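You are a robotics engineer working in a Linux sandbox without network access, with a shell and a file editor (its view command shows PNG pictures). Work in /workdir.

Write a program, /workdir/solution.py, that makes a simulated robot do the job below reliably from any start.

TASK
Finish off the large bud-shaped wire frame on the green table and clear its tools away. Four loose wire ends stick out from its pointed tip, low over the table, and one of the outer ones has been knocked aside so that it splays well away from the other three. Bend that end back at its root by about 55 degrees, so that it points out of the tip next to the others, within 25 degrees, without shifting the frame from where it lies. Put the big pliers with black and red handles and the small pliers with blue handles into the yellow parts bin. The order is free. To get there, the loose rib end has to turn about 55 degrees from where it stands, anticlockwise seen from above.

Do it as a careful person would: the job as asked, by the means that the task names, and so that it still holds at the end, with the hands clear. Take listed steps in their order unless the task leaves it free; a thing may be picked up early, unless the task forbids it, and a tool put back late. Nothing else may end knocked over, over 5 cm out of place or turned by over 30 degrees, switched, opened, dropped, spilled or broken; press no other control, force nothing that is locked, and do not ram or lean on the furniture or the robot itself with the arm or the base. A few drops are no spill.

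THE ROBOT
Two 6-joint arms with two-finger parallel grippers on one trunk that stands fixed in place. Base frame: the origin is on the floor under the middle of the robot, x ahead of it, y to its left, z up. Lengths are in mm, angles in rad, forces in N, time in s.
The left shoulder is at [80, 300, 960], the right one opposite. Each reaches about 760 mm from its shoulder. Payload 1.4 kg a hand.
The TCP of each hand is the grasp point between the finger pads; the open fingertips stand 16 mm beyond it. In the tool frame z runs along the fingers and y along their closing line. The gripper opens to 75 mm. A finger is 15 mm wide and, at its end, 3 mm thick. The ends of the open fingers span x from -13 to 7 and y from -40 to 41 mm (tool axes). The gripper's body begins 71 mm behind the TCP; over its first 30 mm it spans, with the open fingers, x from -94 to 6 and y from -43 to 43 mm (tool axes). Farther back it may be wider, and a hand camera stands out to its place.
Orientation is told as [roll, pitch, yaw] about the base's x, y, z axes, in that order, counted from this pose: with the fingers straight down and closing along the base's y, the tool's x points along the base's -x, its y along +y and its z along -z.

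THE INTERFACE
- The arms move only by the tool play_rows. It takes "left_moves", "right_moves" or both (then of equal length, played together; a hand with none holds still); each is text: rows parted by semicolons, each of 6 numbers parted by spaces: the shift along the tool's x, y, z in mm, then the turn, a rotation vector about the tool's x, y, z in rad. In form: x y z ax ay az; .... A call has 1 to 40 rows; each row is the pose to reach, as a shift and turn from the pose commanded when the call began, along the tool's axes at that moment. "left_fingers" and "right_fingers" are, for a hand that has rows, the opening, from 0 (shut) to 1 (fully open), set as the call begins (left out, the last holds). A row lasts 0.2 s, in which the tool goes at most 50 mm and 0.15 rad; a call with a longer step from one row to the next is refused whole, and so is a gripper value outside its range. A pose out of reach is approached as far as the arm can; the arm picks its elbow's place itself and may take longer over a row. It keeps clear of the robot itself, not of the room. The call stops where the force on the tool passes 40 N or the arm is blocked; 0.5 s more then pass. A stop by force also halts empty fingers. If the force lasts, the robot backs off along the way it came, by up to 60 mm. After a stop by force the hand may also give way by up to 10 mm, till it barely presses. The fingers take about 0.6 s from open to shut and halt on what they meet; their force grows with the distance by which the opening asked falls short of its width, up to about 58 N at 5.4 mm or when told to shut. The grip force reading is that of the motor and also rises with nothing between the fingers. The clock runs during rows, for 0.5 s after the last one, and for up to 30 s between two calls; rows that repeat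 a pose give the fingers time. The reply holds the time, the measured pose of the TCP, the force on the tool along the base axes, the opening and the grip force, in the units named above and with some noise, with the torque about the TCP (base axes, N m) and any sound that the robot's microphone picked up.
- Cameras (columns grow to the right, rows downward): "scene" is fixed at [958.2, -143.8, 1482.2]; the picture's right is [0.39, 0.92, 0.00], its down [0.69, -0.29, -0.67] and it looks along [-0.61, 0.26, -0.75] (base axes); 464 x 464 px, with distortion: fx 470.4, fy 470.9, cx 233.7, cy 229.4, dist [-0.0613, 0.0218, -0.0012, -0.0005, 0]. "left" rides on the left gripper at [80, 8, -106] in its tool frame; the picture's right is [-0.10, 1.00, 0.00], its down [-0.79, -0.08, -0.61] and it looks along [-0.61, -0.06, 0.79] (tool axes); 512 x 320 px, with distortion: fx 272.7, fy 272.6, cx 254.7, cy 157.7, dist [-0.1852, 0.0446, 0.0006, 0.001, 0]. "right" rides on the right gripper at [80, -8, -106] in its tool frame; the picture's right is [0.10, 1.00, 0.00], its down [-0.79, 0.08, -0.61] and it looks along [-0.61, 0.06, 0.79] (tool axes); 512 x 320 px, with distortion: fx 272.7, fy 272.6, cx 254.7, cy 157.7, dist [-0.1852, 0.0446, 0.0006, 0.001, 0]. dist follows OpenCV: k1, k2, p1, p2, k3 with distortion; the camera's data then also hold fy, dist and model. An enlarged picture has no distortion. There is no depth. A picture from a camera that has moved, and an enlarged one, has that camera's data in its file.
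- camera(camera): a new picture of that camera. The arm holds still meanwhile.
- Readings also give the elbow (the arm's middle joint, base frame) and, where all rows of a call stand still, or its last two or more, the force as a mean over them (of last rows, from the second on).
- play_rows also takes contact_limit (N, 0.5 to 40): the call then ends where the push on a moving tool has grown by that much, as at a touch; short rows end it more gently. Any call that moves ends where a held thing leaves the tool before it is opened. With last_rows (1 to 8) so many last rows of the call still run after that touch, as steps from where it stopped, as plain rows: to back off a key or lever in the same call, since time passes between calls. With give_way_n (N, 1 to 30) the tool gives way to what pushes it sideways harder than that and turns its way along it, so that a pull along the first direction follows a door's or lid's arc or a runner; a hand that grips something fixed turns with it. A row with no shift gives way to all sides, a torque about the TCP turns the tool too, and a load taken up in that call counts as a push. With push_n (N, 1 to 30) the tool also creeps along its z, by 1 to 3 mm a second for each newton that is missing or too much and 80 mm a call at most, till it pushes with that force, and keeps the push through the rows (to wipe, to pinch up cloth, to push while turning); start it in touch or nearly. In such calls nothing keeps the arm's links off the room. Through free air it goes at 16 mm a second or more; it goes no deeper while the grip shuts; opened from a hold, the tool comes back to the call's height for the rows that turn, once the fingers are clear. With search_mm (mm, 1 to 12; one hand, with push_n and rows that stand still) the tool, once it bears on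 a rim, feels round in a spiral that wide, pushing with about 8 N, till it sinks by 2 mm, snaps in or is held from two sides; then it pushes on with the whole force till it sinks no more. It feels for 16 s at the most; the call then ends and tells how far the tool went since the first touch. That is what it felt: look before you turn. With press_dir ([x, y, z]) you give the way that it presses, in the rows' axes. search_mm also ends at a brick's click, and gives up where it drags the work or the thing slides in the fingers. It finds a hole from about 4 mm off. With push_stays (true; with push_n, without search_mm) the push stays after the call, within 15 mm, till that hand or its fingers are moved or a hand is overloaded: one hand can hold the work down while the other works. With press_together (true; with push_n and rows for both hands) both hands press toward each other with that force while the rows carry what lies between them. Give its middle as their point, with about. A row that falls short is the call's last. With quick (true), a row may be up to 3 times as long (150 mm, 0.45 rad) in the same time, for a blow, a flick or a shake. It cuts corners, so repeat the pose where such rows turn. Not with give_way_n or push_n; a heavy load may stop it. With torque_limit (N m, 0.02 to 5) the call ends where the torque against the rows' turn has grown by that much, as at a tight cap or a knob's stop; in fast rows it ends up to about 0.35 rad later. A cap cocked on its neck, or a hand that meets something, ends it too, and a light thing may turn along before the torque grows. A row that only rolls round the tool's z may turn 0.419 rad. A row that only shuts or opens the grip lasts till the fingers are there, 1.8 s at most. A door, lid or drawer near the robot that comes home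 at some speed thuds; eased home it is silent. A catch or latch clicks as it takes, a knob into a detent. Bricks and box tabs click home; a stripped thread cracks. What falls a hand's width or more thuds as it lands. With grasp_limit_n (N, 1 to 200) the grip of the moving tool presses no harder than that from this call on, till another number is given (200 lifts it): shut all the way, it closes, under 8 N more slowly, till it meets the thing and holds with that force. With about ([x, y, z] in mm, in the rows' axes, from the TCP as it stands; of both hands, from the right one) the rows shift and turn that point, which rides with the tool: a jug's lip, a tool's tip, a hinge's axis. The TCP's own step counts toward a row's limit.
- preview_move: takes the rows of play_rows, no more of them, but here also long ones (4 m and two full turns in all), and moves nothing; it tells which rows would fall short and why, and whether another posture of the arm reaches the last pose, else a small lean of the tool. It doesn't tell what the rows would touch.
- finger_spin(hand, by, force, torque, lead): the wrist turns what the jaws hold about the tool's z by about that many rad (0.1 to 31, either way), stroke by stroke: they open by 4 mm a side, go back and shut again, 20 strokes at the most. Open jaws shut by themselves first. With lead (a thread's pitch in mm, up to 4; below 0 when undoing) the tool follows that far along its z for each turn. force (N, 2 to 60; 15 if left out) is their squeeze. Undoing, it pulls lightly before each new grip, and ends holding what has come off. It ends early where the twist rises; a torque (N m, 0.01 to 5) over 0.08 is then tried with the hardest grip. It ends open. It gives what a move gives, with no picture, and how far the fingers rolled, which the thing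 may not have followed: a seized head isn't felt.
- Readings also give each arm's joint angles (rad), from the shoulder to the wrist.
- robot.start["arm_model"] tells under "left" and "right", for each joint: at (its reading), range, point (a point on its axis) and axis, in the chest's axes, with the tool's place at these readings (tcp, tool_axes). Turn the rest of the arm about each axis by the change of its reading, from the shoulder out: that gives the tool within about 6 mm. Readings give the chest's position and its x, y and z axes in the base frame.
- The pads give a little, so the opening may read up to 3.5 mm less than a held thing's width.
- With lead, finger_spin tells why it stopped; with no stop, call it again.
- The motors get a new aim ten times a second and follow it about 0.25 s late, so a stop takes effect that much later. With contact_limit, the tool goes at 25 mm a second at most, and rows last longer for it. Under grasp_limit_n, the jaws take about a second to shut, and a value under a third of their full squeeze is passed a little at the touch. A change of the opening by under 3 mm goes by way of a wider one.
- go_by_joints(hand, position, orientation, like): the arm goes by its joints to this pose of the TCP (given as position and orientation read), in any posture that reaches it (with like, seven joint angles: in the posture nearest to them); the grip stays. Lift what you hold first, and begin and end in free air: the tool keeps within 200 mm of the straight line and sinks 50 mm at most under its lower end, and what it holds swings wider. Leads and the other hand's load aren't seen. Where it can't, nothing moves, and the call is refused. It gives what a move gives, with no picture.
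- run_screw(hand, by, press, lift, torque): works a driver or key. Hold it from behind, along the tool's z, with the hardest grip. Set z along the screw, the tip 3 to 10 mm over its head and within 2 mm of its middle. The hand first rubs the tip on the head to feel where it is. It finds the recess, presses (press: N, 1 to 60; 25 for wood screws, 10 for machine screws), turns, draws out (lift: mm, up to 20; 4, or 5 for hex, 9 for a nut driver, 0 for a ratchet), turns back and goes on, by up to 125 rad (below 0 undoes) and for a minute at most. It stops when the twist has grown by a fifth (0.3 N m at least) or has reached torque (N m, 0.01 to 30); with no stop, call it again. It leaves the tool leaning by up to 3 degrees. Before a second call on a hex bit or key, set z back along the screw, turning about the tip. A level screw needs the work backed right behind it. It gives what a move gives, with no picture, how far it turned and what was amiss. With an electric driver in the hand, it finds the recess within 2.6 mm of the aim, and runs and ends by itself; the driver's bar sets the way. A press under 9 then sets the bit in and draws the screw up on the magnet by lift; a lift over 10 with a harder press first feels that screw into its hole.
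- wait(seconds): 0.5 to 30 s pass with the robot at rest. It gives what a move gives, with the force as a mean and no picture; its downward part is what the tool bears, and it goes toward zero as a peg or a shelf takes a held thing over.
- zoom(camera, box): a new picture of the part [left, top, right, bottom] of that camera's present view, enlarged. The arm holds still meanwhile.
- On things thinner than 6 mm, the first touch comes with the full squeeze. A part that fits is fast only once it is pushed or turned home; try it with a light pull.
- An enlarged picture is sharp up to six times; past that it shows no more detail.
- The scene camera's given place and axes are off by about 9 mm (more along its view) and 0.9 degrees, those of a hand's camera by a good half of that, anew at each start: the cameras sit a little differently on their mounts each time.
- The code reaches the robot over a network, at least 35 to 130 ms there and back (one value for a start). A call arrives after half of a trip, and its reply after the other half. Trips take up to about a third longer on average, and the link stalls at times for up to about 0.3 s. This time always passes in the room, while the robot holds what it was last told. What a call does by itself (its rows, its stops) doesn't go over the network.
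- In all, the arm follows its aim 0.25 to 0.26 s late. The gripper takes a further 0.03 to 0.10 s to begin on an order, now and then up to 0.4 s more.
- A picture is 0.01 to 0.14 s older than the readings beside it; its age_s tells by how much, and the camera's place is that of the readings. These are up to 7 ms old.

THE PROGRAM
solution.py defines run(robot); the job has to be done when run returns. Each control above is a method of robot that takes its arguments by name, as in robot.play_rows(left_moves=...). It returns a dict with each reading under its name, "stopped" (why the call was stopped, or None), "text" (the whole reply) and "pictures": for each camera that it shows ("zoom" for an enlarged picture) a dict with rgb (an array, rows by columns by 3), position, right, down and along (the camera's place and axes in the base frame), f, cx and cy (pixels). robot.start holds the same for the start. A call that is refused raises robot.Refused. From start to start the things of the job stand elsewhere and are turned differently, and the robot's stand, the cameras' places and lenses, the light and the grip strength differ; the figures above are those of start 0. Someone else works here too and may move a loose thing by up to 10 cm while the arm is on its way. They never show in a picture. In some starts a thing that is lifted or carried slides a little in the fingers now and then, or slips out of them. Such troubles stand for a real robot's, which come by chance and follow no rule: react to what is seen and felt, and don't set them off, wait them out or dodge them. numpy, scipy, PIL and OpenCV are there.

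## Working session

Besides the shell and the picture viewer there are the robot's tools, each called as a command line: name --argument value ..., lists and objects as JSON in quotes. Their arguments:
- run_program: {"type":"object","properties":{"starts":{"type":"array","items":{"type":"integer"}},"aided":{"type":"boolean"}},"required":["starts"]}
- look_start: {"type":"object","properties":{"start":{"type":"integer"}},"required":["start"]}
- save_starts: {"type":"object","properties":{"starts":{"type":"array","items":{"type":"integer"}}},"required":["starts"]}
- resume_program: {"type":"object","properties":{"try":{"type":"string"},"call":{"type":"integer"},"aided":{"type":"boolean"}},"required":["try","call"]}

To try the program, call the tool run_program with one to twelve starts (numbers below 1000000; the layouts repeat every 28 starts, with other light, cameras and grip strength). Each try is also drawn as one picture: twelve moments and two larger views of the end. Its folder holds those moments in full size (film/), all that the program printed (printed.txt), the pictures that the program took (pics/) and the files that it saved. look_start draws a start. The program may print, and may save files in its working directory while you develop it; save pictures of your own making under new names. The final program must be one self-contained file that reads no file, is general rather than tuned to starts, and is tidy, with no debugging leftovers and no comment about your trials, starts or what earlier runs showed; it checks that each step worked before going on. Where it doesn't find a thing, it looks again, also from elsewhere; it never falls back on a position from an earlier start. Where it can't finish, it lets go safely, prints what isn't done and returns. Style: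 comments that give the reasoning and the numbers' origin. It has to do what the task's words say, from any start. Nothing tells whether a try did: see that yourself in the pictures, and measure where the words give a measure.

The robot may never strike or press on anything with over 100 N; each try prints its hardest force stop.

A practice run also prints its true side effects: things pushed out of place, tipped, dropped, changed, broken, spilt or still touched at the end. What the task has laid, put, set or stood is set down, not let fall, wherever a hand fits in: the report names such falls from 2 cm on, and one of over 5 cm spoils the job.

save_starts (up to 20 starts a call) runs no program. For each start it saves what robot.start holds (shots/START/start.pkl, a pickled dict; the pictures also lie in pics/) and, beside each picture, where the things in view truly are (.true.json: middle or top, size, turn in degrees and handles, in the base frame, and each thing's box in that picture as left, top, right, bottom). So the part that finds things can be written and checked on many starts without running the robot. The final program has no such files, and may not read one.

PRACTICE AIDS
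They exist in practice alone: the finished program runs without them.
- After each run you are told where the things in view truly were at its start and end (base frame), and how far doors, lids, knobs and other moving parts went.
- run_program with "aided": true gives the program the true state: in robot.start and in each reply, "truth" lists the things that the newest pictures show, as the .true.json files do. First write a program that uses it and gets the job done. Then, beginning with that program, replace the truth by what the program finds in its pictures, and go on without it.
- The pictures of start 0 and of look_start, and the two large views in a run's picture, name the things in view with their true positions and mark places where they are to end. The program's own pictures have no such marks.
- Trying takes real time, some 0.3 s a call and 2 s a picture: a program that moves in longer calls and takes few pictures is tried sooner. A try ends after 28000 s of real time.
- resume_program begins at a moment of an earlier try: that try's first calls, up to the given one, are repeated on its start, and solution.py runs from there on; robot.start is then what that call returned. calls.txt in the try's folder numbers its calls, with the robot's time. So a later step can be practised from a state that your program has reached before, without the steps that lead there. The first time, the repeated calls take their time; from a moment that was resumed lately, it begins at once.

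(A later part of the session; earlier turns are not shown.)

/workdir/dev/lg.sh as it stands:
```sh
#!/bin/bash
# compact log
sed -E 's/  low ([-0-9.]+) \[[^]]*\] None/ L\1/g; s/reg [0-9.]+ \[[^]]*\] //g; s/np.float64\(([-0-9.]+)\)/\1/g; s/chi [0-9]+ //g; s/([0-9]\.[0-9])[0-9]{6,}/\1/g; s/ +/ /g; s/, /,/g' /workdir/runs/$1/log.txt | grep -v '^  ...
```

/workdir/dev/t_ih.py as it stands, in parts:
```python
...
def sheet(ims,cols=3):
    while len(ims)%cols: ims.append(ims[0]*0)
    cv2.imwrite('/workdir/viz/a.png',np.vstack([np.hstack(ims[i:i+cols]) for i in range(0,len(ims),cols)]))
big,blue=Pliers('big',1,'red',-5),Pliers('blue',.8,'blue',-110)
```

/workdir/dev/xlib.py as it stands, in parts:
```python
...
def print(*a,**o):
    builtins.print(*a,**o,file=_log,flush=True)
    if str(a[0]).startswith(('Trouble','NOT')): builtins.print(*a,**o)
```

```bash
cd /workdir; cat dev/src/i_plan.py dev/src/k_run.py; cat dev/xlib.py
```

```text
# ---------------------------------------------------------------- planning the pliers' way

# The way down into the bin, in its axes and from the pliers' last place. The big pair has only
# 11 mm to spare in the bin's length, so it passes the high back wall well clear of it, and is
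# brought up against that wall before it passes the low front.
OVER_BIN = np.array([(0, -25, 142), (0, -14, 108), (0, 3, 76), (0, 3, 36), (0, 0, 0)])
HOLD_LIMITS = np.array([[-1, 0, -0.6], [1, 1, 0.6]])  # see Hold
BIN_LIMITS = np.array([[-35, -30, 0, -0.5, -0.2, 0.03], [35, 30, 1, 0.5, 0.2, 0.35]])  # see in_bin
HOPELESS = 200  # the price from which a plan isn't worth checking further


class Hold:
    """A hold across a handle (1 or -1) or the head (0), or an array of holds: the end that the
    camera is towards, the hand's pitch and lean, and its place along the pliers from the bow.

    They are carried by the bow of one handle. There the pads bear along a line, and the hand is
    narrow; across both handles, the taper squeezes the pliers out of the fingers."""

    def __init__(self, pliers, handle, end, pitch, lean=0.0, along=0.0):
        self.pliers, self.handle = pliers, np.sign(handle)
        self.width = pliers.scale * (15 if np.all(handle) else 29)
        self.opening = self.width + 25 * pliers.scale  # the far finger goes between the handles
        axes = turn(Z, np.pi * np.round(end)) @ turn(Y, np.pi + pitch) @ turn(X, lean)
        rise = 9 * np.abs(np.sin(pitch)) + self.opening / 2 * np.abs(np.sin(lean)) - pliers.rest
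        tips = np.multiply.outer(rise, Z) + np.multiply.outer(along * pliers.scale, X)
        self.hand = pose(tips - axes @ [-6, 0, 16], axes)  # the fingertips just touch the table
        self.price = (pitch / 0.4) ** 2 + (lean / 0.15) ** 2

    def grip(self, spread=0.0):
        """The hand in the pliers' axes."""
        return self.pliers.bow(self.handle, spread) @ self.hand


def short_of(value, wanted, scale):
    """A price that rises with the square of what is missing."""
    return (np.maximum(wanted - value, 0) / scale) ** 2


def summed(count, *parts):
    """The sum of prices for count choices. Each part is asked only about the choices that are
    still hopeful, which saves most of the work."""
    price, hopeful = np.zeros(count), np.ones(count, bool)
    for part in parts:
        price[~hopeful] += HOPELESS
        if hopeful.any():
            price[hopeful] += part(hopeful)
        hopeful = price < HOPELESS
    return price


def reach_price(arm, poses):
    """For runs of hand poses (first axis): joints near their limits."""
    reach = arm.reach(poses).min(0)
    return short_of(reach, 0.25, 0.15) + (reach < 0.05) * HOPELESS * (1.05 - reach)


def room_price(arm, poses, opening, for_fingers, for_rest):
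    """For runs of hand poses: less room than wanted for the fingers and for the rest of the arm.
    No room at all costs 80. The table doesn't count, as the fingers are to touch it."""
    centres, radii = arm.balls(poses, opening, loaded=False)
    wanted = np.where(radii < 2, for_fingers, for_rest)
    share = ((arm.room.distance(centres) - radii) / wanted).min((0, 2))
    price = short_of(share, 1, 0.25) + short_of(share, 0.4, 0.05)
    return np.minimum(price, 90 + 20 * np.abs(share))


def approach(hands):
    """From hand poses at the table straight up to over the handles, then back along the fingers."""
    return np.array([hands, *(pose(26 * Z) @ hands @ pose(-back * Z) for back in (0, 22, 65))])


def table_prices(arm, hands, opening):
    """The parts of the price for taking pliers from the table, or laying them there."""
    return (lambda k: reach_price(arm, approach(hands[k])[::3]),
            lambda k: room_price(arm, approach(hands[k])[[0, 1, 3]], opening, 24, 28))


def in_bin(hold, choices):
    """A choice is the place on the bin's floor, the end that the jaws point to, a slant to the
    bin's length, a slope, and a lean that keeps the free handle uphill. Gives the pliers' poses
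    in the bin's axes."""
    x, y, end, slant, slope, lean = np.moveaxis(choices, -1, 0)
    axes = turn(Z, np.pi * (np.round(end) - 0.5) + slant) @ turn(Y, slope)
    axes = axes @ turn(X, -hold.handle * lean)
    centres, radii = hold.pliers.balls(0.0)
    lowest = (axes[..., 2, :] @ centres.T - radii).min(-1)
    return pose(np.stack([x, y, BIN_FLOOR - lowest], -1), axes)


def bin_prices(arm, hold, grip, spread, choices):
    """The parts of the price for setting the pliers down in the bin."""
    room, pliers = arm.room, hold.pliers
    ends = in_bin(hold, choices)
    run = room.bin @ pose(OVER_BIN)[:, None] @ ends

    def lying_well(k):
        centres, radii = pliers.balls(spread)
        centres = carry(run[[1, 4]][:, k], centres) - 4 * room.bin[:3, 1]
        spare = (box_distance(centres, placed(room.bin, BIN_WALLS)) - radii).min((0, 2))
        price = short_of(spare, 6 if pliers.scale == 1 else 16, 2.5) + 100 * short_of(spare, 0, 10)
        return price + ((ends[k, 2, 3] - BIN_FLOOR - pliers.rest) / 8) ** 2

    # Sloping pliers swing level as they are set down, so the hand goes on down to the floor.
    hands = run @ grip
    hands[4, :, 2, 3] -= carry(hands[4], 16 * Z)[:, 0, 2] - room.bin[2, 3] - BIN_FLOOR - 3
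    return (lying_well, lambda k: reach_price(arm, hands[[0, 4]][:, k]),
            lambda k: room_price(arm, hands[[1, 3, 4]][:, k], 25, 20, 20))


def plan_stowing(arm, pliers, anywhere):
    """For either handle and either end for the camera: a hold with which the pliers can be set in
    the bin, and its price. They are taken from where they lie, or from anywhere that suits."""
    def cost(choices):
        hold = Hold(pliers, *choices.T[:3])
        parts = bin_prices(arm, hold, hold.grip(), 0.0, choices[:, 3:])
        if not anywhere:
            reaching, roomy = table_prices(arm, pliers.pose @ hold.grip(pliers.spread), hold.opening)
            parts = reaching, *parts, roomy
        return hold.price + summed(len(choices), *parts)
    plans = []
    for kind in grid([-1, 1], [0, 1]):
        limits = np.c_[HOLD_LIMITS, BIN_LIMITS]
        limits[:, :2] = kind
        choice, price = search(cost, *limits, 5000, 7)
        plans.append((Hold(pliers, *choice[:3]), price))
    return plans


def plan_placing(arm, hold, grip):
    """The pose in the bin's axes for pliers that are already held, and its price."""
    def cost(choices):
        return summed(len(choices), *bin_prices(arm, hold, grip, hold.pliers.spread, choices))
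    choice, price = search(cost, *BIN_LIMITS, 8000, 8)
    return in_bin(hold, choice), price


def plan_relay(arm, pliers, next_arm):
    """A hold, and a free spot on the table from which next_arm can take the pliers to the bin; and
    the price of it all."""
    room = arm.room
    holds, prices = zip(*plan_stowing(next_arm, pliers, True))
    next_grips, prices = np.array([hold.grip() for hold in holds]), np.array(prices)

    def cost(choices):
        hold, kind = Hold(pliers, *choices.T[:3]), choices[:, 3].astype(int)
        spots = lying(*choices[:, 4:].T, TABLE + pliers.rest)

        def lying_well(k):
            centres, radii = pliers.balls(0.1)
            spare = (room.distance(carry(spots[k], centres)) - radii).min(1)
            beyond = room.beyond_table(carry(spots[k], grid([-60, 60], [0], [0]))).max(1)
            return short_of(spare, 25, 5) + short_of(-beyond, 30, 12)
        stages = ((arm, pliers.pose @ hold.grip(pliers.spread)), (arm, spots @ hold.grip()),
                  (next_arm, spots @ next_grips[kind]))
        reaching, roomy = zip(*(table_prices(*stage, hold.opening) for stage in stages))
        price = hold.price + prices[kind] + apart(spots, pliers.pose) / 200
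        return price + summed(len(choices), lying_well, *reaching, *roomy)
    limits = np.c_[HOLD_LIMITS, [[0, 220, -250, -4], [3.99, 620, 520, 4]]]
    choice, price = search(cost, *limits, 40000, 10)
    return Hold(pliers, *choice[:3]), lying(*choice[4:], TABLE + pliers.rest), price


def plan_drag(arm, pliers, handle):
    """For pliers that lie too close to something: a hold on that handle or the head, a spot to
    drag them to, and the price. There an upright hand is to have 100 mm of room over the bows."""
    room, (centres, radii) = arm.room, pliers.balls(pliers.spread)
    over_bows = grid([-36 * pliers.scale], [0], [40, 100, 160])

    def spare(poses):
        return (room.distance(carry(poses, centres)) - radii).min(-1)

    def cost(choices):
        hold = Hold(pliers, handle, *choices.T[:4])
        twists = np.multiply.outer([0, 0.25, 0.6, 1], choices[:, 4:] @ np.eye(6)[2:5])
        way = nudged(pliers.pose, twists)
        hands = way @ hold.grip(pliers.spread)

        def lying_well(k):
            above = room.distance(carry(way[-1, k], over_bows)).min(1)
            beyond = room.beyond_table(carry(way[-1, k], grid([-60, 60], [0], [0]))).max(1)
            on_way = short_of(spare(way[1:, k]).min(0), min(spare(pliers.pose), 15), 2)
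            return short_of(above, 100, 15) + short_of(-beyond, 30, 12) + on_way
        stages = zip(*(table_prices(arm, at, hold.opening) for at in hands[[0, -1]]))
        price = hold.price + np.abs(choices[:, 4]) + apart(way[0], way[-1]) / 100
        return price + summed(len(choices), lying_well, *sum(stages, ()))
    along = (-45, 10) if handle else (98, 98)  # the head is widest 98 mm from the bows
    limits = np.c_[[0, 1], [-0.7, 0.7], [-0.45, 0.45], along, [-0.6, 0.6], [-150, 150], [-150, 150]]
    choice, price = search(cost, *limits, 15000, 10)
    return Hold(pliers, handle, *choice[:4]), nudged(pliers.pose, choice[4:] @ np.eye(6)[2:5]), price


# ---------------------------------------------------------------- the whole job

class Job:
    def __init__(self, robot):
        self.robot, self.room = robot, Room()
        self.eyes = [Eye(Arm(robot, name, self.room)) for name in ("left", "right")]
        # The big pair's grips are red for their first 33 mm, the small pair's blue all along.
        self.room.pliers = [Pliers("big pliers", 1.0, "red", -5), Pliers("blue pliers", 0.8, "blue", -110)]
        self.stowers = [Stower(self.eyes, pliers) for pliers in self.room.pliers]

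    def survey(self):
        """Find the frame from the scene camera, with the arms elsewhere if they hide it, and get
        a first idea of the rest."""
        room = self.room
        for radius, swing, height in (None,) * 3, (330, 0.3, 1000), (230, -0.6, 1060), (250, 0.5, 1100):
            for arm in room.arms if radius else []:
                axes = turn(Z, swing * arm.side)
                arm.glide(pose([*(arm.base + radius * axes[:, 0])[:2], height], axes @ turn(Y, np.pi)))
            wide = self.robot.camera(camera="scene")["pictures"]["scene"]
            found = find_frame(self.robot, wide)
            if found:
                break
        else:
            raise Trouble("the wire frame can't be found")
        room.frame, correction = found
        for arm in room.arms:
            arm.misreading = Misreading(arm.base)  # it is told relative to the frame
        view = View(wide)
        view.pose = correction @ view.pose
        colours = Colours(view)
        see_bin(room, colours)
        see_mandrel(room, colours)
        for pliers in room.pliers:
            found, spread, score = pliers.find(colours)
            if score > (0.6 if pliers.pose is None else 0.9) and not pliers.stowed:
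                pliers.pose, pliers.spread = found, spread
        print("\nsurvey", room.frame[:2, 3].round(), [None if T is None else (T[:2, 3].round().tolist(), round(np.degrees(heading(T)))) for T in (room.bin, room.mandrel, *(p.pose for p in room.pliers))])  # DBG

    def get_ready(self):
        """Survey the table, set both arms right, and look at the bin till its front is known."""
        room = self.room
        room.floor = TABLE + BIN_SIZE[2]
        self.survey()
        for eye in self.eyes:
            eye.calibrate()
            eye.arm.park()
        views = scan(self.eyes, room.bin, 0.7)
        if not any(see_bin(room, colours) and room.knows_front for colours in views):
            raise Trouble("the parts bin can't be found")
        for arm in room.arms:
            arm.park()
        room.floor = TABLE

    def bend(self):
        left, right = self.eyes
        self.room.target = None
        left.arm.park()
        Bender(right).bend(Holder(left))

    def clear_hands(self):
        for stower in self.stowers:
            stower.make_safe()
        for arm in self.room.arms:
            arm.leave_frame()
            if self.room.frame is not None:
                arm.park()


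def run(robot):
    job = Job(robot)
    steps = [(f"The {stower.pliers.name} are not in the bin", stower.stow) for stower in job.stowers]
    steps.append(("The wire end is not bent back", job.bend))
    steps = steps[STEPS]  # DBG
    ready = False
    for failure, step in steps:
        for _ in range(6):
            try:
                if not ready:
                    job.get_ready()
                step()
                ready = True
            except (Trouble, robot.Refused) as trouble:
                print(f"Trouble: {trouble}.")
                ready = False
            try:
                job.clear_hands()
            except (Trouble, robot.Refused) as trouble:
                print(f"Trouble: {trouble}.")
            if ready:
                break
        else:
            print(f"NOT DONE: {failure}.")


np.set_printoptions(suppress=True,precision=1,linewidth=200)
def state(robot):
    if 'truth' not in robot.start: return ''
    out={}; T={}
    for t in robot.camera(camera=CAM[0]).get('truth',[]):
        T[t['name']]=t
        if 'loose' in t['name'] and abs(t['now'])>1.5: out[t['name'][14:]]=(round(55-t['now'],1),*map(int,t['pivot'])) if t['name']=='loose rib end' else t['now']
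    for n,k in(('combination pliers',12.5),('small blue pliers',10),('parts bin',0)):
        if n in T and not BEND[0]:
            t=T[n]; a=np.radians(t['yaw']); c=np.array(t['centre'])+k*np.array([-np.sin(a),np.cos(a),0]); out[n[:4]]=(*map(int,c),int(t['yaw']),int(t['tilt']))
    return out
CAM=['left']; BEND=[0]
_play=Arm.play
_mv=open('moves.txt','w')
def _p(self,rp,**o):
    CAM[0]=self.name; a=self.read_pose; l=self.lead.copy(); r=_play(self,rp,**o)
    q0,qg,q1=joints_for(self.base,np.array([a,rp[-1],self.read_pose]))
    _mv.write(repr([self.name,float(self.reply['time_s']),len(rp),*(np.round(v,4).tolist() for v in(q0,qg,q1,l,twist_between(self.read_pose,rp[-1])[3:],self.reading('ft_force'))),r])+'\n'); _mv.flush()
    return r
Arm.play=_p
_bend=Job.bend
def _b(self):
    BEND[0]=1; return _bend(self)
Job.bend=_b
# keep the tool's reply short: the log goes to a file
import builtins
_log=open('log.txt','w')
def print(*a,**o):
    builtins.print(*a,**o,file=_log,flush=True)
    if str(a[0]).startswith(('Trouble','NOT')): builtins.print(*a,**o)
```

```bash
cd /workdir; cat dev/src/j_stow.py; dev/lg.sh 030_start27 170
```

```text
# ---------------------------------------------------------------- putting the pliers away

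def scan(eyes, hint, dip):
    """Yields the colours of ever new views, each from the hand that is nearer to the place: two of
    where a thing is thought to be, then one each along the near side of the table."""
    places = [(place, 1) for place in grid([400], [150, 400, -100, 550, -300], [TABLE])]
    for place, count in places if hint is None else [(hint[:3, 3], 2), *places]:
        eye = min(eyes, key=lambda eye: np.linalg.norm(place - eye.arm.base))
        for _ in eye.stands(place, (330, 420), 45, dip, count):
            eye.study(carry(eye.room.frame, WIRE), 0.5)
            yield eye.look()
        eye.arm.park()


def differ(A, B):
    """How far two poses of a hand are apart, with 1 rad counted as 120 mm."""
    return np.linalg.norm(twist_between(A, B) * np.repeat([120, 1], 3))


class Stower:
    """Puts one pair of pliers into the bin. Things may be moved at any time and the pliers may
    slide in the fingers, so every approach ends with a fresh look."""

    def __init__(self, eyes, pliers):
        self.eyes, self.pliers, self.room = eyes, pliers, eyes[0].room
        self.eye = self.arm = self.hold = None  # of the hand at work
        self.grip = None  # that hand in the pliers' axes, while it holds them
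        self.home = None  # where it took them from

    def inside_bin(self, lies):
        ends = inside_of(self.room.bin, carry(lies, grid([-60, 60], [0], [0])))
        return (np.abs(ends) < BIN_SIZE * [1, 1, 0.6]).all()

    def see_pliers(self, colours, least):
        """Right fits score 1.3 and more on whole pliers, wrong ones 0.7 at most."""
        pliers, room, fits = self.pliers, self.room, []
        if pliers.pose is not None:
            near = pliers.flat(pliers.pose) @ pliers.bow(0, 0)
            fits.append(pliers.fit(colours, near, [0, 0, 0.2], [25, 25, 14]))
            if self.inside_bin(pliers.pose):
                # There they may lie aslant, and on the other pair, which spoils their outline.
                near = pliers.pose @ pliers.bow(0, 0)
                found, spread, score = pliers.fit(colours, near, [0.4, 0.2, 0.2], [25, 30, 20])
                fits.append((found, spread, score + 0.3))
        if all(score < 1.2 for _, _, score in fits):
            fits.append(pliers.find(colours))
        found, spread, score = max(fits, key=lambda fit: fit[2])
        print("\nsee", [round(f[2], 2) for f in fits], "spread %.2f" % spread, found[:3, 3].round(), "%.0f" % np.degrees(heading(found)), end=" ")  # DBG
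        if score < least:
            return False
        pliers.pose, pliers.spread, pliers.stowed = found, spread, self.inside_bin(found)
        see_mandrel(room, colours)
        return True

    def locate(self):
        """From above all low things, as they may not be where they were."""
        self.room.floor = TABLE + BIN_SIZE[2]
        views = scan(self.eyes, self.pliers.pose, 1.0)
        if not any(self.see_pliers(colours, 1.05) for colours in views):
            raise Trouble(f"the {self.pliers.name} can't be found")
        self.room.floor = TABLE

    def plan(self, detours):
        """The hand, its hold, what to do with the pliers, and where to leave them if that isn't
        the bin. Where no hand has room both at the pliers and in the bin, they are carried to a
        better spot first, or else dragged there. Each such detour makes the next dearer."""
        pliers, relay, drag = self.pliers, 8 + 10 * detours, 16 + 10 * detours
        plans = [(price, eye, hold, self.bring_to_bin, None) for eye in self.eyes
                 for hold, price in plan_stowing(eye.arm, pliers, False)]
        if all(plan[0] > relay + 1 for plan in plans):
            eye = min(self.eyes, key=lambda eye: apart(pliers.pose, pose(eye.arm.base)))
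            for next_eye in self.eyes:
                hold, spot, price = plan_relay(eye.arm, pliers, next_eye.arm)
                plans.append((price + relay, eye, hold, self.carry_to, spot))
        if all(plan[0] > drag + 10 for plan in plans):
            for eye, handle in product(self.eyes, (-1, 0, 1)):
                hold, spot, price = plan_drag(eye.arm, pliers, handle)
                plans.append((price + drag, eye, hold, self.drag_to, spot))
        price, *plan = min(plans, key=lambda plan: plan[0])
        print("\nplans", [int(p[0]) for p in plans], plan[0].arm.name, plan[1].handle, plan[1].hand[:3, 2].round(2).tolist(), plan[2].__name__, plan[3] is not None and plan[3][:2, 3])  # DBG
        if price > 90 + 10 * detours:
            raise Trouble(f"no hand has room to move the {pliers.name}")
        return plan

    def grasp(self):
        """Whether the pliers are between the fingers; if not, the hand is clear of them again."""
        arm, pliers, hold = self.arm, self.pliers, self.hold
        goal = planned = pliers.pose @ hold.grip(pliers.spread)
        hover = approach(planned)[3]
        arm.grip(hold.opening, grasp_limit_n=200)
        arm.go(hover, 25)
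        for stage in 3, 2:
            arm.settle(approach(goal)[stage], 4)
            seen = self.see_pliers(self.eye.look(), 0.8)
            goal = pliers.pose @ hold.grip(pliers.spread)
            if not seen or differ(planned, goal) > 25:
                arm.glide(hover)
                return False
        above = approach(goal)[1]
        arm.settle(above)
        gone = arm.lower(45)
        print("\npick gone", gone, state(arm.robot))  # DBG
        # The handles are 19 mm high at most: a touch within the first 14 of 26 mm is on them.
        if gone is not None and gone > 14:
            arm.grip(0)
            print("width", arm.reading("grip_width"), arm.reading("grasp_force"))  # DBG
            if 0.6 < arm.reading("grip_width") / hold.width < 1.4:
                self.home = pliers.flat(pliers.pose)
                self.take_up(hold.grip(pliers.spread))
                return True
            arm.grip(hold.opening)
        arm.glide(above, hover, step=10)
        return False

    def lift(self):
        """Whether the pliers hang well, a little over the table. The hand was pressing on that, so
        it takes more than one move to get there."""
        arm = self.arm
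        _, above, behind, _ = approach(arm.pose)
        way = [above, behind] if arm.clearance(behind) > 12 else [above]
        self.move(arm.glide(*way, step=10))
        arm.settle(way[-1], 6)
        return self.sit_well(self.eye.look())

    def take_up(self, grip, swings=(0.0,)):
        """From now on the arm reckons with the pliers, swung about the pads by any of these."""
        centres, radii = self.pliers.balls(self.pliers.spread)
        spins = turn(np.linalg.inv(self.hold.hand)[:3, 1], swings)
        self.grip = grip
        self.arm.load = np.vstack([np.c_[inside_of(grip, centres) @ spin.T, radii, 0 * radii]
                                   for spin in spins])

    def move(self, stopped):
        if stopped:
            raise Trouble(f"the {self.arm.name} hand was stopped: {stopped}")

    def holds(self):
        return self.grip is not None and self.arm.reading("grip_width") > 5

    def sit_well(self, colours):
        """Whether the pliers are much as they were taken. They may have opened, slid along the
        pads, or swung about the line between them."""
        pliers, hold, hand = self.pliers, self.hold, self.arm.pose
        if not self.holds():
            raise Trouble(f"the {pliers.name} slipped out of the hand")
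        near = hand @ np.linalg.inv(hold.hand)
        # Their weight can only swing the jaws down. As the fingers hide much of them, a swing has
        # to fit clearly better than none.
        fits = [pliers.fit(colours, near @ pose(0 * Z, turn(Y, swing)), [0.15, swivel, 0.15],
                           [25, 2, 6], hold.handle)
                for swing, swivel in ((0, 0.08), (0.2, 0.15), (0.6, 0.3), (1.2, 0.3))]
        best = np.argmax([score for _, _, score in fits] - np.array([0, 0.1, 0.15, 0.15]))
        found, spread, score = fits[best]
        print("\nin hand", [round(f[2], 2) for f in fits], "spread %.2f" % spread, (twist_between(np.eye(4), np.linalg.inv(near) @ found @ pliers.bow(hold.handle, spread)) * np.repeat([57.3, 1], 3)).round(1), self.arm.reading("grip_width"), state(self.arm.robot))  # DBG
        if score < 0.55:  # right fits score 0.9 and more
            self.take_up(hold.grip(pliers.spread), (0, 0.4, 0.8, 1.2))
            return False
        pliers.spread = spread
        self.take_up(np.linalg.inv(found) @ hand)
        return best < 2

    def shut(self):
        """Open pliers take too much room in the bin. Their joint is loose: the free handle falls
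        shut once it lies uphill by 25 to 35 degrees, so it is tilted by 45."""
        arm = self.arm
        lies = arm.pose @ np.linalg.inv(self.grip)
        x, y, z, yaw = DICE.uniform([-80, -80, -10, -1], [80, 80, 100, 1], (4000, 4)).T
        level = pose(lies[:3, 3]) @ lying(x, y, heading(lies) + yaw, z)
        poses = arm.nearest_free(level @ pose(0 * Z, turn(X, -0.8 * self.hold.handle)) @ self.grip, 25)
        if len(poses):
            arm.go(poses[0], 25)

    def let_go(self, *way_out):
        """Open by 9 mm a side, as there may be no more room, and leave."""
        arm, pliers = self.arm, self.pliers
        pliers.pose = arm.pose @ np.linalg.inv(self.grip)
        arm.grip(min(arm.reading("grip_width") + 18, OPEN))
        self.grip, arm.load = None, arm.load[:0]
        self.move(arm.glide(*way_out, step=10))

    def lay_down(self, spot):
        """Pliers that hang from the fingers touch with their jaws first, and swing up about them."""
        arm, pliers = self.arm, self.pliers
        goal = spot @ self.hold.grip(pliers.spread)
        above = approach(goal)[1]
        sag = carry(spot - goal @ np.linalg.inv(self.grip), 100 * pliers.scale * X)[0]
        first = pose(sag * (sag[2] > 10)) @ above
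        if apart(arm.pose, above) > 30:
            arm.go(pose(20 * Z) @ first, 20)
            self.move(arm.glide(first, step=6))
        arm.settle(above, 4)
        gone = arm.lower(60)
        print("\nlaid", gone, state(arm.robot))  # DBG
        self.let_go(*approach(arm.pose)[1:])

    def set_in_bin(self):
        """Whether the pliers were set down in the bin; if not, they are still in the hand."""
        arm, pliers, room, aim = self.arm, self.pliers, self.room, OVER_BIN
        for _ in range(6):
            if pliers.spread > 0.12:
                self.shut()
                if not self.sit_well(self.eye.look()):
                    return False
            spread = pliers.spread
            end, price = plan_placing(arm, self.hold, self.grip)
            print("placing", round(price, 1), end[:3, 3].round(), "lean %.0f" % np.degrees(end[2, 1]))  # DBG
            if price > 40:
                return False
            planned = room.bin @ pose(aim[0]) @ end @ self.grip
            arm.go(planned, 25)
            arm.settle(planned, 4)
            colours = self.eye.look()
            if not self.sit_well(colours):
                return False
            if not follow_bin(room, colours):
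                raise Trouble("the parts bin isn't where it was")
            way = room.bin @ pose(aim) @ end @ self.grip
            print("hover", (twist_between(planned, way[0]) * np.repeat([57.3, 1], 3)).round(1), "believed", (np.linalg.inv(room.bin) @ arm.pose @ np.linalg.inv(self.grip))[:3, 3].round(1))  # DBG
            if differ(planned, way[0]) > 22 or pliers.spread > spread + 0.08:
                continue
            if self.descend(way):
                self.let_go(*way[-2::-1])
                arm.grip(OPEN)  # for a free view of them
                return True
            # High up it was the back wall that they met, low down the front: aim away from it.
            aim = aim + (-8 if arm.pose[2, 3] - way[-1][2, 3] > 90 else 8) * Y
            back = [at for at in way[:0:-1] if at[2, 3] > arm.pose[2, 3] - 5]
            self.move(arm.glide(*back, way[0], step=10))
        return False

    def descend(self, way):
        """In short moves, so that landing on a rim is felt before it presses. Whether the pliers
        then bear on the floor, or on the other pair, which is 19 mm thick."""
        arm = self.arm
        arm.settle(way[0])
        for a, b in zip(way[:3], way[1:4]):
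            for goal in steps_between(a, b, 20):
                for _ in range(2):  # the first try may go into the joints' friction
                    self.move(arm.glide(goal, step=6))
                    print("  d", twist_between(arm.pose, goal)[3:].round().astype(int), end="")  # DBG
                    if arm.pose[2, 3] - goal[2, 3] < 8:
                        break
                else:
                    return False
        arm.lower(60)
        print("\nabove the floor", (arm.pose - way[-1])[:3, 3].round(1), state(arm.robot))  # DBG
        return arm.pose[2, 3] - way[-1][2, 3] < 30

    def bring_to_bin(self, _):
        if not (self.lift() and self.set_in_bin()):
            self.lay_down(self.home)

    def carry_to(self, spot):
        self.lay_down(spot if self.lift() else self.home)

    def drag_to(self, spot):
        """With the fingertips 6 mm off the cloth, in short moves, and no farther if they catch."""
        arm = self.arm
        first = pose(6 * Z) @ arm.pose
        arm.settle(first)
        for goal in steps_between(first, spot @ np.linalg.inv(self.home) @ first, 25):
            self.move(arm.glide(goal, step=6))
            print("  g", twist_between(arm.pose, goal)[3:].round().astype(int), end="")  # DBG
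            if apart(arm.pose, goal) > 18:
                break
        arm.lower(25)
        print("\ndragged", state(arm.robot))  # DBG
        self.let_go(*approach(arm.pose)[1:])

    def stow(self):
        pliers, room = self.pliers, self.room
        room.target, moves = pliers, 0
        self.locate()
        for _ in range(10):
            if pliers.stowed:
                return
            self.eye, self.hold, act, spot = self.plan(moves)
            self.arm = self.eye.arm
            for arm in set(room.arms) - {self.arm}:
                arm.park()
            if self.grasp():
                act(spot)
                moves += 1
            if not self.see_pliers(self.eye.look(), 0.95):
                self.locate()
        if not pliers.stowed:
            raise Trouble(f"the {pliers.name} are still outside the bin")

    def make_safe(self):
        """After trouble: pliers that are still held go back on the table."""
        if self.holds():
            try:
                self.lay_down(self.home)
            except Trouble:
                if self.holds():
                    self.arm.lower(300)
                    self.let_go(pose(100 * Z) @ self.arm.pose)
        if self.grip is not None:
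            self.let_go(self.arm.pose)
scene share 0.46
bin 0.071 0.106 True [371. -92. 726.] 179 mandrel 0.601 [143. 703.] mandrel 0.054 [475. 514.] 
survey [658. 127.] [([371.0,-92.0],179),([475.0,514.0],14),([389.0,186.0],-115),([398.0,476.0],-7)]
fingers [-3.1 -0.7 -5.2] 0.7
fingers [-7.7 1.4 0.9] 0.79
bin 0.044 0.119 True [368. -89. 724.] 178 
see [1.9] spread 0.03 [389. 188. 729.] -114 mandrel 0.043 [474. 523.] 
plans [0,2,99,109,1245,101,1229,209] left -1.0 [0.01,0.0,-1.0] bring_to_bin False
see [1.44] spread 0.00 [376. 183. 731.] -115 
see [1.27] spread 0.06 [378. 183. 727.] -114 L7.4 L8.6 L5.8 L3.2 L0.8
pick gone 25.8 {'': (0.0,636,-22,756),'comb': (366,191,728,-112,0),'smal': (373,472,727,-3,0),'part': (352,-90,782,-180,0)}
width 16.3 53.0
Trouble: the left hand was stopped: stopped in row 7 (left hand): the held thing left the tool; the commanded pose is now the measured one.
scene share 0.45
bin 0.036 0.087 True [372. -92. 727.] 179 mandrel 0.622 [169. 675.] 
survey [662. 126.] [([372.0,-92.0],179),([474.0,523.0],-28),([382.0,187.0],-116),([403.0,464.0],-9)]
bin 0.048 0.130 True [367. -90. 724.] 178 
see [1.85] spread 0.01 [381. 191. 730.] -115 mandrel 0.070 [478. 524.] 
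plans [0,2,90,100,1260,102,1241,197] left -1.0 [0.01,0.0,-1.0] bring_to_bin False
see [1.7] spread 0.00 [369. 188. 732.] -115 
see [1.25] spread 0.03 [369. 185. 730.] -115 L6.1 L6.0 L7.1 L7.4 L3.1 L0.6
pick gone 30.3 {'comb': (359,192,728,-113,0),'smal': (373,472,727,-3,0),'part': (352,-90,782,-180,0)}
width 15.7 53.0
in hand [1.04,1.01,0.72,0.37] spread 0.07 [-1.8 -2.4 -1.1 0.4 -1.9 -0.5] 15.6 {'comb': (355,192,775,-114,0),'smal': (373,472,727,-3,0),'part': (352,-90,782,-180,0)}
placing 0.0 [-26. 4. 14.] lean 2
in hand [1.01,0.97,0.71,0.37] spread 0.05 [-0.5 0.3 -0.9 -1.8 -1.7 2.7] 15.6 {'comb': (381,-58,881,-89,6),'smal': (373,472,727,-3,0),'part': (352,-90,782,-180,0)}
bin 0.037 [360. -99. 717.] hover [ -2.7 1.3 -0.5 -6.1 -11.1 -11.2] believed [-29.3 -33. 166.6]
 d [-1 2 -3] d [0 0 1] d [0 1 1] d [-1 0 2] d [-1 0 0] d [0 0 0] d [ 0 -1 4] L10.8 L10.4 L4.0 L2.8
above the floor [-0.4 -1.7 4.4] {'comb': (377,-97,732,-90,0),'smal': (373,472,727,-3,0),'part': (352,-90,782,180,0)}
see [1.54,1.83] spread 0.05 [ 387. -120. 725.] -91 
see [1.89] spread 0.11 [406. 468. 728.] -8 mandrel 0.031 [476. 523.] 
plans [1,1114,95,1052,1061,1061,1061,1061] left -1.0 [0.04,0.0,-1.0] bring_to_bin False
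see [1.81] spread 0.10 [401. 471. 728.] -8 mandrel 0.058 [471. 528.] 
see [1.7] spread 0.12 [399. 471. 728.] -8 mandrel 0.058 [464. 522.] L8.5 L8.6 L7.9 L2.3
pick gone 27.2 {'comb': (377,-97,732,-90,0),'smal': (373,472,727,-3,0),'part': (352,-90,782,180,0)}
width 12.4 53.0
in hand [1.29,1.26,1.14,0.65] spread 0.12 [-0.3 -3.3 -1.6 -1.5 -1.9 -2. ] 12.4 {'comb': (377,-97,732,-90,0),'smal': (372,474,774,-5,0),'part': (352,-90,782,180,0)}
in hand [1.31,1.28,1.07,0.73] spread 0.02 [-0.6 -2.6 -1.1 -2.2 -1.1 -2.2] 12.4 {'comb': (377,-97,732,-90,0),'smal': (424,487,857,-8,45)}
placing 0.0 [-24. 4. 12.] lean 5
WAY 70 
in hand [1.38,1.38,1.21,0.86] spread 0.03 [-8.2 2.7 -0.5 -2.4 -1.1 -4.1] 12.1 {'comb': (377,-97,732,-90,0),'smal': (374,-72,862,-91,11),'part': (352,-90,782,180,0)}
bin 0.023 [364. -99. 725.] hover [-5.4 -7.6 -0.2 1.6 1.8 9.3] believed [-20.9 -19.4 137.6]
 d [-1 1 -4] d [ 1 -1 0] d [-2 0 -2] d [-1 2 -1] d [-1 3 -1] d [-2 2 0] d [1 0 3] L8.9 L9.3 L3.3 L0.4
above the floor [ 1.4 -7.6 10.6] {'comb': (377,-97,732,-90,0),'smal': (384,-103,746,-90,4),'part': (352,-90,782,180,0)}
see [1.32,1.63] spread 0.04 [ 400. -111. 752.] -93 
```

```bash
cd /workdir; ls runs/030_start27 runs/030_start27/film | head -50; cat runs/030_start27/printed.txt | cut -c1-400; cat runs/030_start27/calls.txt | cut -c1-110 | awk 'NR%1==0' | head -150; cat dev/src/h_bend.py
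```

```text
runs/030_start27:
calls.txt
film
film.png
log.txt
moves.txt
pics
printed.txt
solution.py

runs/030_start27/film:
00_0s.png
01_18s.png
02_40s.png
03_57s.png
04_94s.png
05_114s.png
06_152s.png
07_185s.png
08_230s.png
09_274s.png
10_349s.png
11_408s.png
Trouble: the left hand was stopped: stopped in row 7 (left hand): the held thing left the tool; the commanded pose is now the measured one.
1 1.5 s camera
2 2.9 s zoom
3 13.4 s play_rows
4 14.5 s wait
5 14.6 s zoom
6 16.8 s play_rows
7 16.9 s zoom
8 18.5 s play_rows
9 18.6 s zoom
10 22.9 s play_rows
11 24.0 s wait
12 24.1 s zoom
13 29.3 s play_rows
14 30.4 s wait
15 30.4 s zoom
16 34.8 s play_rows
17 37.1 s play_rows
18 38.2 s wait
19 38.2 s zoom
20 40.3 s play_rows
21 40.4 s zoom
22 42.0 s play_rows
23 42.0 s zoom
24 46.1 s play_rows
25 47.1 s wait
26 47.2 s zoom
27 51.5 s play_rows
28 55.4 s play_rows
29 56.5 s wait
30 56.6 s zoom
31 57.8 s wait
32 57.9 s camera
33 64.4 s play_rows
34 66.7 s play_rows
35 67.7 s wait
36 67.8 s zoom
37 69.2 s wait
38 69.3 s camera
39 81.4 s play_rows
40 86.1 s play_rows
41 88.5 s play_rows
42 89.6 s wait
43 89.7 s camera
44 92.8 s play_rows
45 93.9 s wait
46 94.0 s camera
47 96.7 s play_rows
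48 97.9 s play_rows
49 99.1 s play_rows
50 100.3 s play_rows
51 101.5 s play_rows
52 102.7 s play_rows
53 102.8 s camera
54 104.1 s play_rows
55 106.5 s play_rows
56 107.9 s play_rows
57 108.9 s play_rows
58 113.8 s play_rows
59 118.4 s play_rows
60 119.8 s play_rows
61 119.8 s camera
62 121.2 s zoom
63 134.5 s play_rows
64 135.6 s wait
65 135.7 s zoom
66 139.6 s play_rows
67 140.6 s wait
68 140.7 s zoom
69 144.1 s play_rows
70 146.5 s play_rows
71 147.6 s wait
72 147.7 s zoom
73 151.7 s play_rows
74 152.8 s wait
75 152.9 s zoom
76 156.4 s play_rows
77 158.9 s play_rows
78 159.9 s wait
79 160.0 s zoom
80 161.3 s wait
81 161.3 s camera
82 166.8 s play_rows
83 168.8 s play_rows
84 169.9 s wait
85 170.0 s zoom
86 171.2 s wait
87 171.2 s camera
88 184.9 s play_rows
89 189.5 s play_rows
90 190.5 s play_rows
91 191.6 s wait
92 191.7 s camera
93 195.2 s play_rows
94 196.3 s wait
95 196.4 s camera
96 199.1 s play_rows
97 200.0 s play_rows
98 201.2 s play_rows
99 202.2 s play_rows
100 203.4 s play_rows
101 204.6 s play_rows
102 205.8 s play_rows
103 207.0 s play_rows
104 208.2 s play_rows
105 209.6 s play_rows
106 209.7 s camera
107 211.0 s play_rows
108 213.0 s play_rows
109 214.8 s play_rows
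110 215.9 s wait
111 215.9 s camera
112 217.9 s camera
113 229.7 s play_rows
114 234.2 s play_rows
115 235.0 s play_rows
116 236.1 s wait
117 236.2 s camera
118 238.0 s camera
119 240.9 s play_rows
120 242.1 s play_rows
121 243.2 s play_rows
122 244.2 s play_rows
123 245.8 s play_rows
124 247.4 s play_rows
125 248.8 s play_rows
126 250.2 s play_rows
127 251.4 s play_rows
128 252.8 s play_rows
129 254.2 s play_rows
130 255.3 s play_rows
131 256.5 s play_rows
132 257.9 s play_rows
133 259.3 s play_rows
134 259.4 s camera
135 261.0 s play_rows
136 265.2 s play_rows
137 266.8 s play_rows
138 267.8 s wait
139 267.9 s camera
140 273.8 s play_rows
141 275.8 s play_rows
142 277.6 s play_rows
143 278.7 s wait
144 278.8 s zoom
145 280.0 s wait
146 280.1 s camera
147 289.2 s play_rows
148 292.6 s play_rows
149 293.7 s wait
150 293.8 s camera


# ---------------------------------------------------------------- bending the wire end

PAD_POINT = np.array([-7.0, 0.0, 0.0])  # 11 mm or more inside every edge of the pad
# The end is to turn by 55 degrees, give or take 25. It springs back by about 4.
GOAL_TURN, ENOUGH_TURN, SPRING_BACK = np.radians([53, 43, 4])
HOOP, HOOP_WAY = np.array([-206.0, 48.0, 158.0]), unit(np.array([0.05, -0.72, 0.69]))


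def pad_axes(shape):
    """Axes of a pad that lies flat against the wire's last link, square to its path: x down the
    hinge, y against the push, z towards the root."""
    corners = end_corners(shape)
    way = unit(corners[3] - corners[2])
    push = unit(np.cross(HINGE, way))
    return np.array([np.cross(push, way), -push, -way]).T


def touch(shape, axes, depth, shut):
    """Lay the +y finger's pad against the wire, its middle that deep along it from the tip. For
    each of the tool's axes: the TCP's place if the fingers were shut, and the gap that the wire
    takes up."""
    corners = end_corners(shape)
    middle = corners[3] + np.outer(depth, pad_axes(shape)[:, 2])
    wire = (along_line(corners[:0:-1], 2) - middle[:, None]) @ axes + PAD_POINT
    x, y, z = np.moveaxis(wire, -1, 0)
    y = y + shut[:, None] * (6 - 0.21 * z)
    y = np.where((x < 6) & (z < 17) & (x > z - 24), y, np.nan)
    behind = np.nanmax(y, 1) + 1
    return middle - axes @ PAD_POINT + behind[:, None] * axes[:, :, 1], behind - np.nanmin(y, 1) + 1


def stroke_poses(frame, shape, sweep, choices, steps):
    """A choice is the pad's dip towards the table, the fingers' swivel in its plane, the wire's
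    slant to it half way, the gap, the depth, and the ways in and out. Gives the poses (one in
    free air at either end), and what speaks against each choice."""
    dip, swivel, slant, gap, depth, *ways = choices.T
    pad = pad_axes(shape + X * sweep / 2) @ turn(Z, dip)
    axes = pad @ turn(X, slant) @ turn(Y, swivel)
    back = axes[:, :, 1]
    places, taken = map(np.array, zip(*(touch(shape + X * share * sweep, axes, depth, gap == 0)
                                        for share in np.linspace(0, 1, steps))))
    places = places - gap[:, None] / 2 * back
    spare = np.where(gap == 0, 20, gap - taken.max(0))
    first, last = places[[0, -1]] + np.clip(spare / 2, 0, 10)[:, None] * back
    way_in, way_out = (-(pad @ turn(Y, -way))[:, :, 0] * 32 for way in ways)
    places = np.array([first + way_in, first, *places[1:], last, last + way_out])
    askew = np.arccos(np.cos(dip) * np.cos(np.abs(slant) + sweep / 2))
    against = (askew / 0.55) ** 4 + (np.maximum(20 - spare, 0) / 3.5) ** 2 + ((10 - depth) / 5) ** 2
    return frame @ pose(places, axes), against


def plan_stroke(arm, shape, sweep):
    def cost(choices):
        poses, against = stroke_poses(arm.room.frame, shape, sweep, choices, 3)
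        able = np.flatnonzero((arm.reach(poses[2]) > 0.04) & (against < 60))
        able = able[arm.reach(poses[:, able]).min(0) > 0.04] if len(able) else able
        room = np.full(len(choices), -99.0)
        if len(able):
            room[able] = arm.roominess(poses[:, able], choices[able, 3]).min(0)
            against[able] += 8 * np.maximum(0.3 - arm.reach(poses[:, able]).min(0), 0)
        return against + (np.maximum(22 - room, 0) / 4) ** 2
    plans = [search(cost, [-0.7, 0, -0.7, least, 0, 0, 0], [0.7, 1.4, 0.7, most, 14, 1.4, 1.4], 3000, 8)
             for least, most in ((0, 0), (14, 50))]
    return min(plans, key=lambda plan: plan[1])


def fit_shape(sights, usual, low, high):
    """The shape of the splayed end, with a turn between low and high, that best meets the wires
    in these views; and for each view, how much of it shows there (1 at the most). A point counts
    by the length that it shows, and not at all in front of a rib or where the cloth is hidden."""
    ribs = [cKDTree(unit(WIRE - camera[:3, 3])) for _, camera in sights]

    def evidence(shapes):
        corners = end_corners(shapes)
        links = np.diff(corners, axis=1)[:, 1:, None]
        points = (corners[:, 1:3, None] + links * np.linspace(0.08, 0.96, 9)[:, None])
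        ways, points = unit(links + 0 * points).reshape(-1, 3), points.reshape(-1, 3)
        for (wires, camera), known in zip(sights, ribs):
            seen, fit, _, _ = wires.match(points, ways, camera, 1.2)
            rays = unit(points - camera[:3, 3])
            seen &= known.query(rays, distance_upper_bound=0.01)[0] > 0.01
            shown = seen * np.linalg.norm(np.cross(rays, ways), axis=1)
            yield (shown * (fit - 0.25) / 0.75).reshape(len(shapes), -1).mean(1)

    def cost(shapes):
        return 1.2 * np.abs(shapes - usual)[:, 1:].sum(1) - sum(evidence(shapes))
    shape, _ = search(cost, np.r_[low, usual[1:] - 0.3], np.r_[high, usual[1:] + 0.3], 8000)
    return shape, np.ravel(list(evidence(shape[None])))


class Holder:
    """Holds the light frame by a hoop with the left hand, or bending would drag it along."""

    def __init__(self, eye):
        self.eye, self.arm = eye, eye.arm
        # The fingers close across the hoop, and lean by 35 degrees to come from outside the frame.
        across = unit(np.cross(HOOP_WAY, X))
        axes = np.array([-HOOP_WAY, np.cross(across, HOOP_WAY), -across]).T @ turn(X, -0.61)
        self.grip = eye.room.frame @ pose(HOOP - axes @ [-3, 0, 4], axes)

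    def hold(self):
        arm, grip = self.arm, self.grip
        arm.grip(26)  # narrow enough for the meshes on either side of the hoop
        seen = 0
        for back in 170, 110, 45:
            arm.go(grip @ pose(-back * Z), 25)
            seen += bool(self.eye.study(around(grip[:3, 3], 80), 0.6))
        if not seen:
            raise Trouble("the frame's hoop isn't where it was")
        arm.settle(grip @ pose(-30 * Z))
        arm.in_frame = True
        arm.glide(grip, step=5)
        arm.settle(grip, 1.5)
        arm.grip(0, grasp_limit_n=15)
        print("held", arm.reading("grip_width"), arm.reading("grasp_force"), twist_between(grip, arm.pose)[3:])  # DBG
        self.check()

    def check(self):
        """The hoop is a bundle of wires about 6 mm thick."""
        arm = self.arm
        arm.rest()
        if not 1.5 < arm.reading("grip_width") < 14 or apart(arm.pose, self.grip) > 15:
            raise Trouble("the left hand doesn't hold the frame's hoop")


class Bender:
    """Bends the splayed end back with the right hand."""

    def __init__(self, eye):
        self.eye, self.arm, self.room = eye, eye.arm, eye.room
        self.target = carry(self.room.frame, TIP)[0]
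        self.stands, self.sights = [], []

    def study(self):
        sight = self.eye.study(around(self.target, 55), 0.4)
        if sight:
            self.sights.append(sight)
        return sight

    def measure(self, less, more):
        """Find the end's shape in the sights, at most that much less or more turned than thought."""
        usual = self.room.end
        shape, shares = fit_shape(self.sights, usual, usual[0] - less, usual[0] + more)
        print("shape", np.degrees(shape), shares * 10)  # DBG
        if shares.sum() < 0.25:
            raise Trouble("the splayed wire end can't be made out")
        self.room.end = shape

    def review(self, less, more):
        """Look from two sides; where possible from earlier stands, as the arm is well known there."""
        self.sights = []
        self.stands.reverse()
        for stand in self.stands[:]:
            self.arm.go(stand, 30)
            if not self.study():
                self.stands = []
        if len(self.stands) < 2:
            self.stands = []
            for stand in self.eye.stands(self.target, (240, 320), 35, 0.58, 6):
                if self.study():
                    self.stands.append(stand)
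                if len(self.stands) == 2:
                    break
        if len(self.sights) < 2:
            raise Trouble("the frame's tip can't be seen from two sides")
        self.measure(less, more)

    def plan(self):
        """All of the rest in one stroke, or a half or a third of it, which may leave more room."""
        shape, self.room.end = self.room.end, None
        left = GOAL_TURN - shape[0]
        sweeps = [left / k + SPRING_BACK for k in (1, 2, 3) if k == 1 or left / k > np.radians(12)]
        plans = [(*plan_stroke(self.arm, shape, sweep), sweep) for sweep in sweeps]
        self.room.end = shape
        choice, price, sweep = min(plans, key=lambda plan: plan[1] + 4 * left / plan[2])
        print("plan %.0f deg price %.1f" % (np.degrees(sweep), price), np.degrees(choice[:3]).round(), choice[3:])  # DBG
        if price > 60:
            raise Trouble("the right hand has no room at the wire end")
        return choice[None], sweep

    def stroke(self):
        """Push the end round its root with the flat of a finger; returns by how much at most."""
        arm, room = self.arm, self.room
        choice, sweep = self.plan()
        arm.grip(choice[0, 3])
        # Come in by two halts, each with a look at the frame that corrects the arm.
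        entry = stroke_poses(room.frame, room.end, sweep, choice, 3)[0][0, 0]
        halts = pose(entry[:3, 3] + 45 * unit(DICE.normal(size=(200, 3))), entry[:3, :3])
        arm.go(halts[np.argmax(arm.roominess(halts) - 100 * (arm.reach(halts) < 0.03))], 25)
        seen = bool(self.study())
        arm.go(entry, 15, step=8)
        if not self.study() and not seen:
            raise Trouble("the frame doesn't show from close by")
        self.measure(0.06, 0.06)
        steps = 2 + int(sweep * 70 / 4)  # 4 mm apart, 70 mm from the root
        entry, first, *push, last, away = stroke_poses(room.frame, room.end, sweep, choice, steps)[0][:, 0]
        arm.settle(entry)
        arm.settle(nudged(entry, twist_between(entry, first) / 3))
        arm.glide(first, step=4)
        print(" in", twist_between(first, arm.pose)[3:], state(arm.robot))  # DBG
        if apart(arm.pose, first) < 8:
            self.push(np.array(push), sweep)
            arm.glide(last, step=6)
        else:
            away, sweep = entry, 0
        arm.glide(away, step=8)
        print("   out", twist_between(arm.pose, away)[3:])  # DBG
        room.end = room.end + X * sweep
        return sweep

    def push(self, poses, sweep):
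        """The soft arm falls behind by some 25 mm before the wire yields, so each call starts
        from where the hand has got to. Much more means that it is caught on something else."""
        arm, lag = self.arm, np.zeros(6)
        for rows in np.array_split(poses, int(sweep / np.radians(9)) + 1) + 2 * [poses[-1:]]:
            stopped = arm.play(arm.read(np.r_[rows, rows[-1:]]))
            lag += twist_between(arm.pose, rows[-1])
            print("   ", twist_between(arm.pose, rows[-1])[3:].round(), state(arm.robot))  # DBG
            if stopped or np.linalg.norm(lag[3:]) > 55 or apart(arm.pose, poses[-1]) < 3.5:
                break
        # Take the push off in quarters, till the hand follows freely.
        for _ in range(0 if stopped else 4):
            goal = nudged(arm.pose, -lag / 4)
            arm.glide(goal, step=6)
            print("   back", apart(arm.pose, goal).round(1), np.linalg.norm(lag[3:] / 4).round(1), end="")  # DBG
            if apart(arm.pose, goal) < 0.3 * np.linalg.norm(lag[3:] / 4):
                break

    def bend(self, holder):
        self.review(self.room.end[0] + 0.2, 1.3 - self.room.end[0])
        for _ in range(6):
            if self.room.end[0] > ENOUGH_TURN:
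                return
            if not holder.arm.in_frame:
                holder.hold()
            holder.check()
            self.review(self.stroke() + 0.1, 0.3)
            print("end", state(self.arm.robot))  # DBG
        if self.room.end[0] <= ENOUGH_TURN:
            raise Trouble("the wire end doesn't stay bent")
```

```bash
cd /workdir; cat dev/lg.sh; python3 - <<'E'
import cv2, numpy as np, glob
fs=sorted(glob.glob('runs/030_start27/film/*.png'))
ims=[cv2.imread(f) for f in fs]
print(ims[0].shape)
t=[]
for a,b,f in zip(ims,ims[1:],fs[1:]):
    d=cv2.absdiff(cv2.GaussianBlur(a,(0,0),1),cv2.GaussianBlur(b,(0,0),1)).max(2)
    d=np.clip(d*5.0,0,255).astype(np.uint8)
    d=cv2.resize(d,None,fx=400/d.shape[1],fy=400/d.shape[1],interpolation=cv2.INTER_AREA)
    cv2.putText(d,f.split('/')[-1],(5,20),0,0.6,255,2)
    t.append(d)
t.append(t[0]*0)
cv2.imwrite('viz/a.png',np.vstack([np.hstack(t[i:i+4]) for i in (0,4,8)]))
E
sed -n 150,260p runs/030_start27/calls.txt | tr '\n' ';'
```

```text
#!/bin/bash
# compact log
sed -E 's/  low ([-0-9.]+) \[[^]]*\] None/ L\1/g; s/reg [0-9.]+ \[[^]]*\] //g; s/np.float64\(([-0-9.]+)\)/\1/g; s/chi [0-9]+ //g; s/([0-9]\.[0-9])[0-9]{6,}/\1/g; s/ +/ /g; s/, /,/g' /workdir/runs/$1/log.txt | grep -v '^ *$' | cut -c1-${2:-260}
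(400, 640, 3)
150 293.8 s camera;151 297.9 s play_rows;152 298.9 s wait;153 299.1 s camera;154 302.4 s play_rows;155 303.4 s play_rows;156 304.6 s play_rows;157 305.7 s play_rows;158 306.9 s play_rows;159 308.1 s play_rows;160 308.2 s camera;161 309.6 s play_rows;162 311.6 s play_rows;163 313.2 s play_rows;164 314.2 s wait;165 314.3 s camera;166 317.1 s camera;167 321.9 s play_rows;168 322.9 s wait;169 323.0 s camera;170 325.0 s camera;171 348.8 s play_rows;172 353.4 s play_rows;173 356.7 s play_rows;174 357.9 s play_rows;175 358.9 s wait;176 359.0 s camera;177 361.1 s camera;178 365.5 s play_rows;179 366.7 s play_rows;180 368.1 s play_rows;181 369.7 s play_rows;182 371.3 s play_rows;183 372.9 s play_rows;184 374.2 s play_rows;185 375.6 s play_rows;186 377.0 s play_rows;187 378.2 s play_rows;188 379.4 s play_rows;189 380.6 s play_rows;190 382.0 s play_rows;191 382.1 s camera;192 383.4 s play_rows;193 387.6 s play_rows;194 389.0 s play_rows;195 390.1 s wait;196 390.2 s camera;197 396.6 s play_rows;198 401.2 s play_rows;199 405.7 s play_rows;200 407.5 s play_rows;
```

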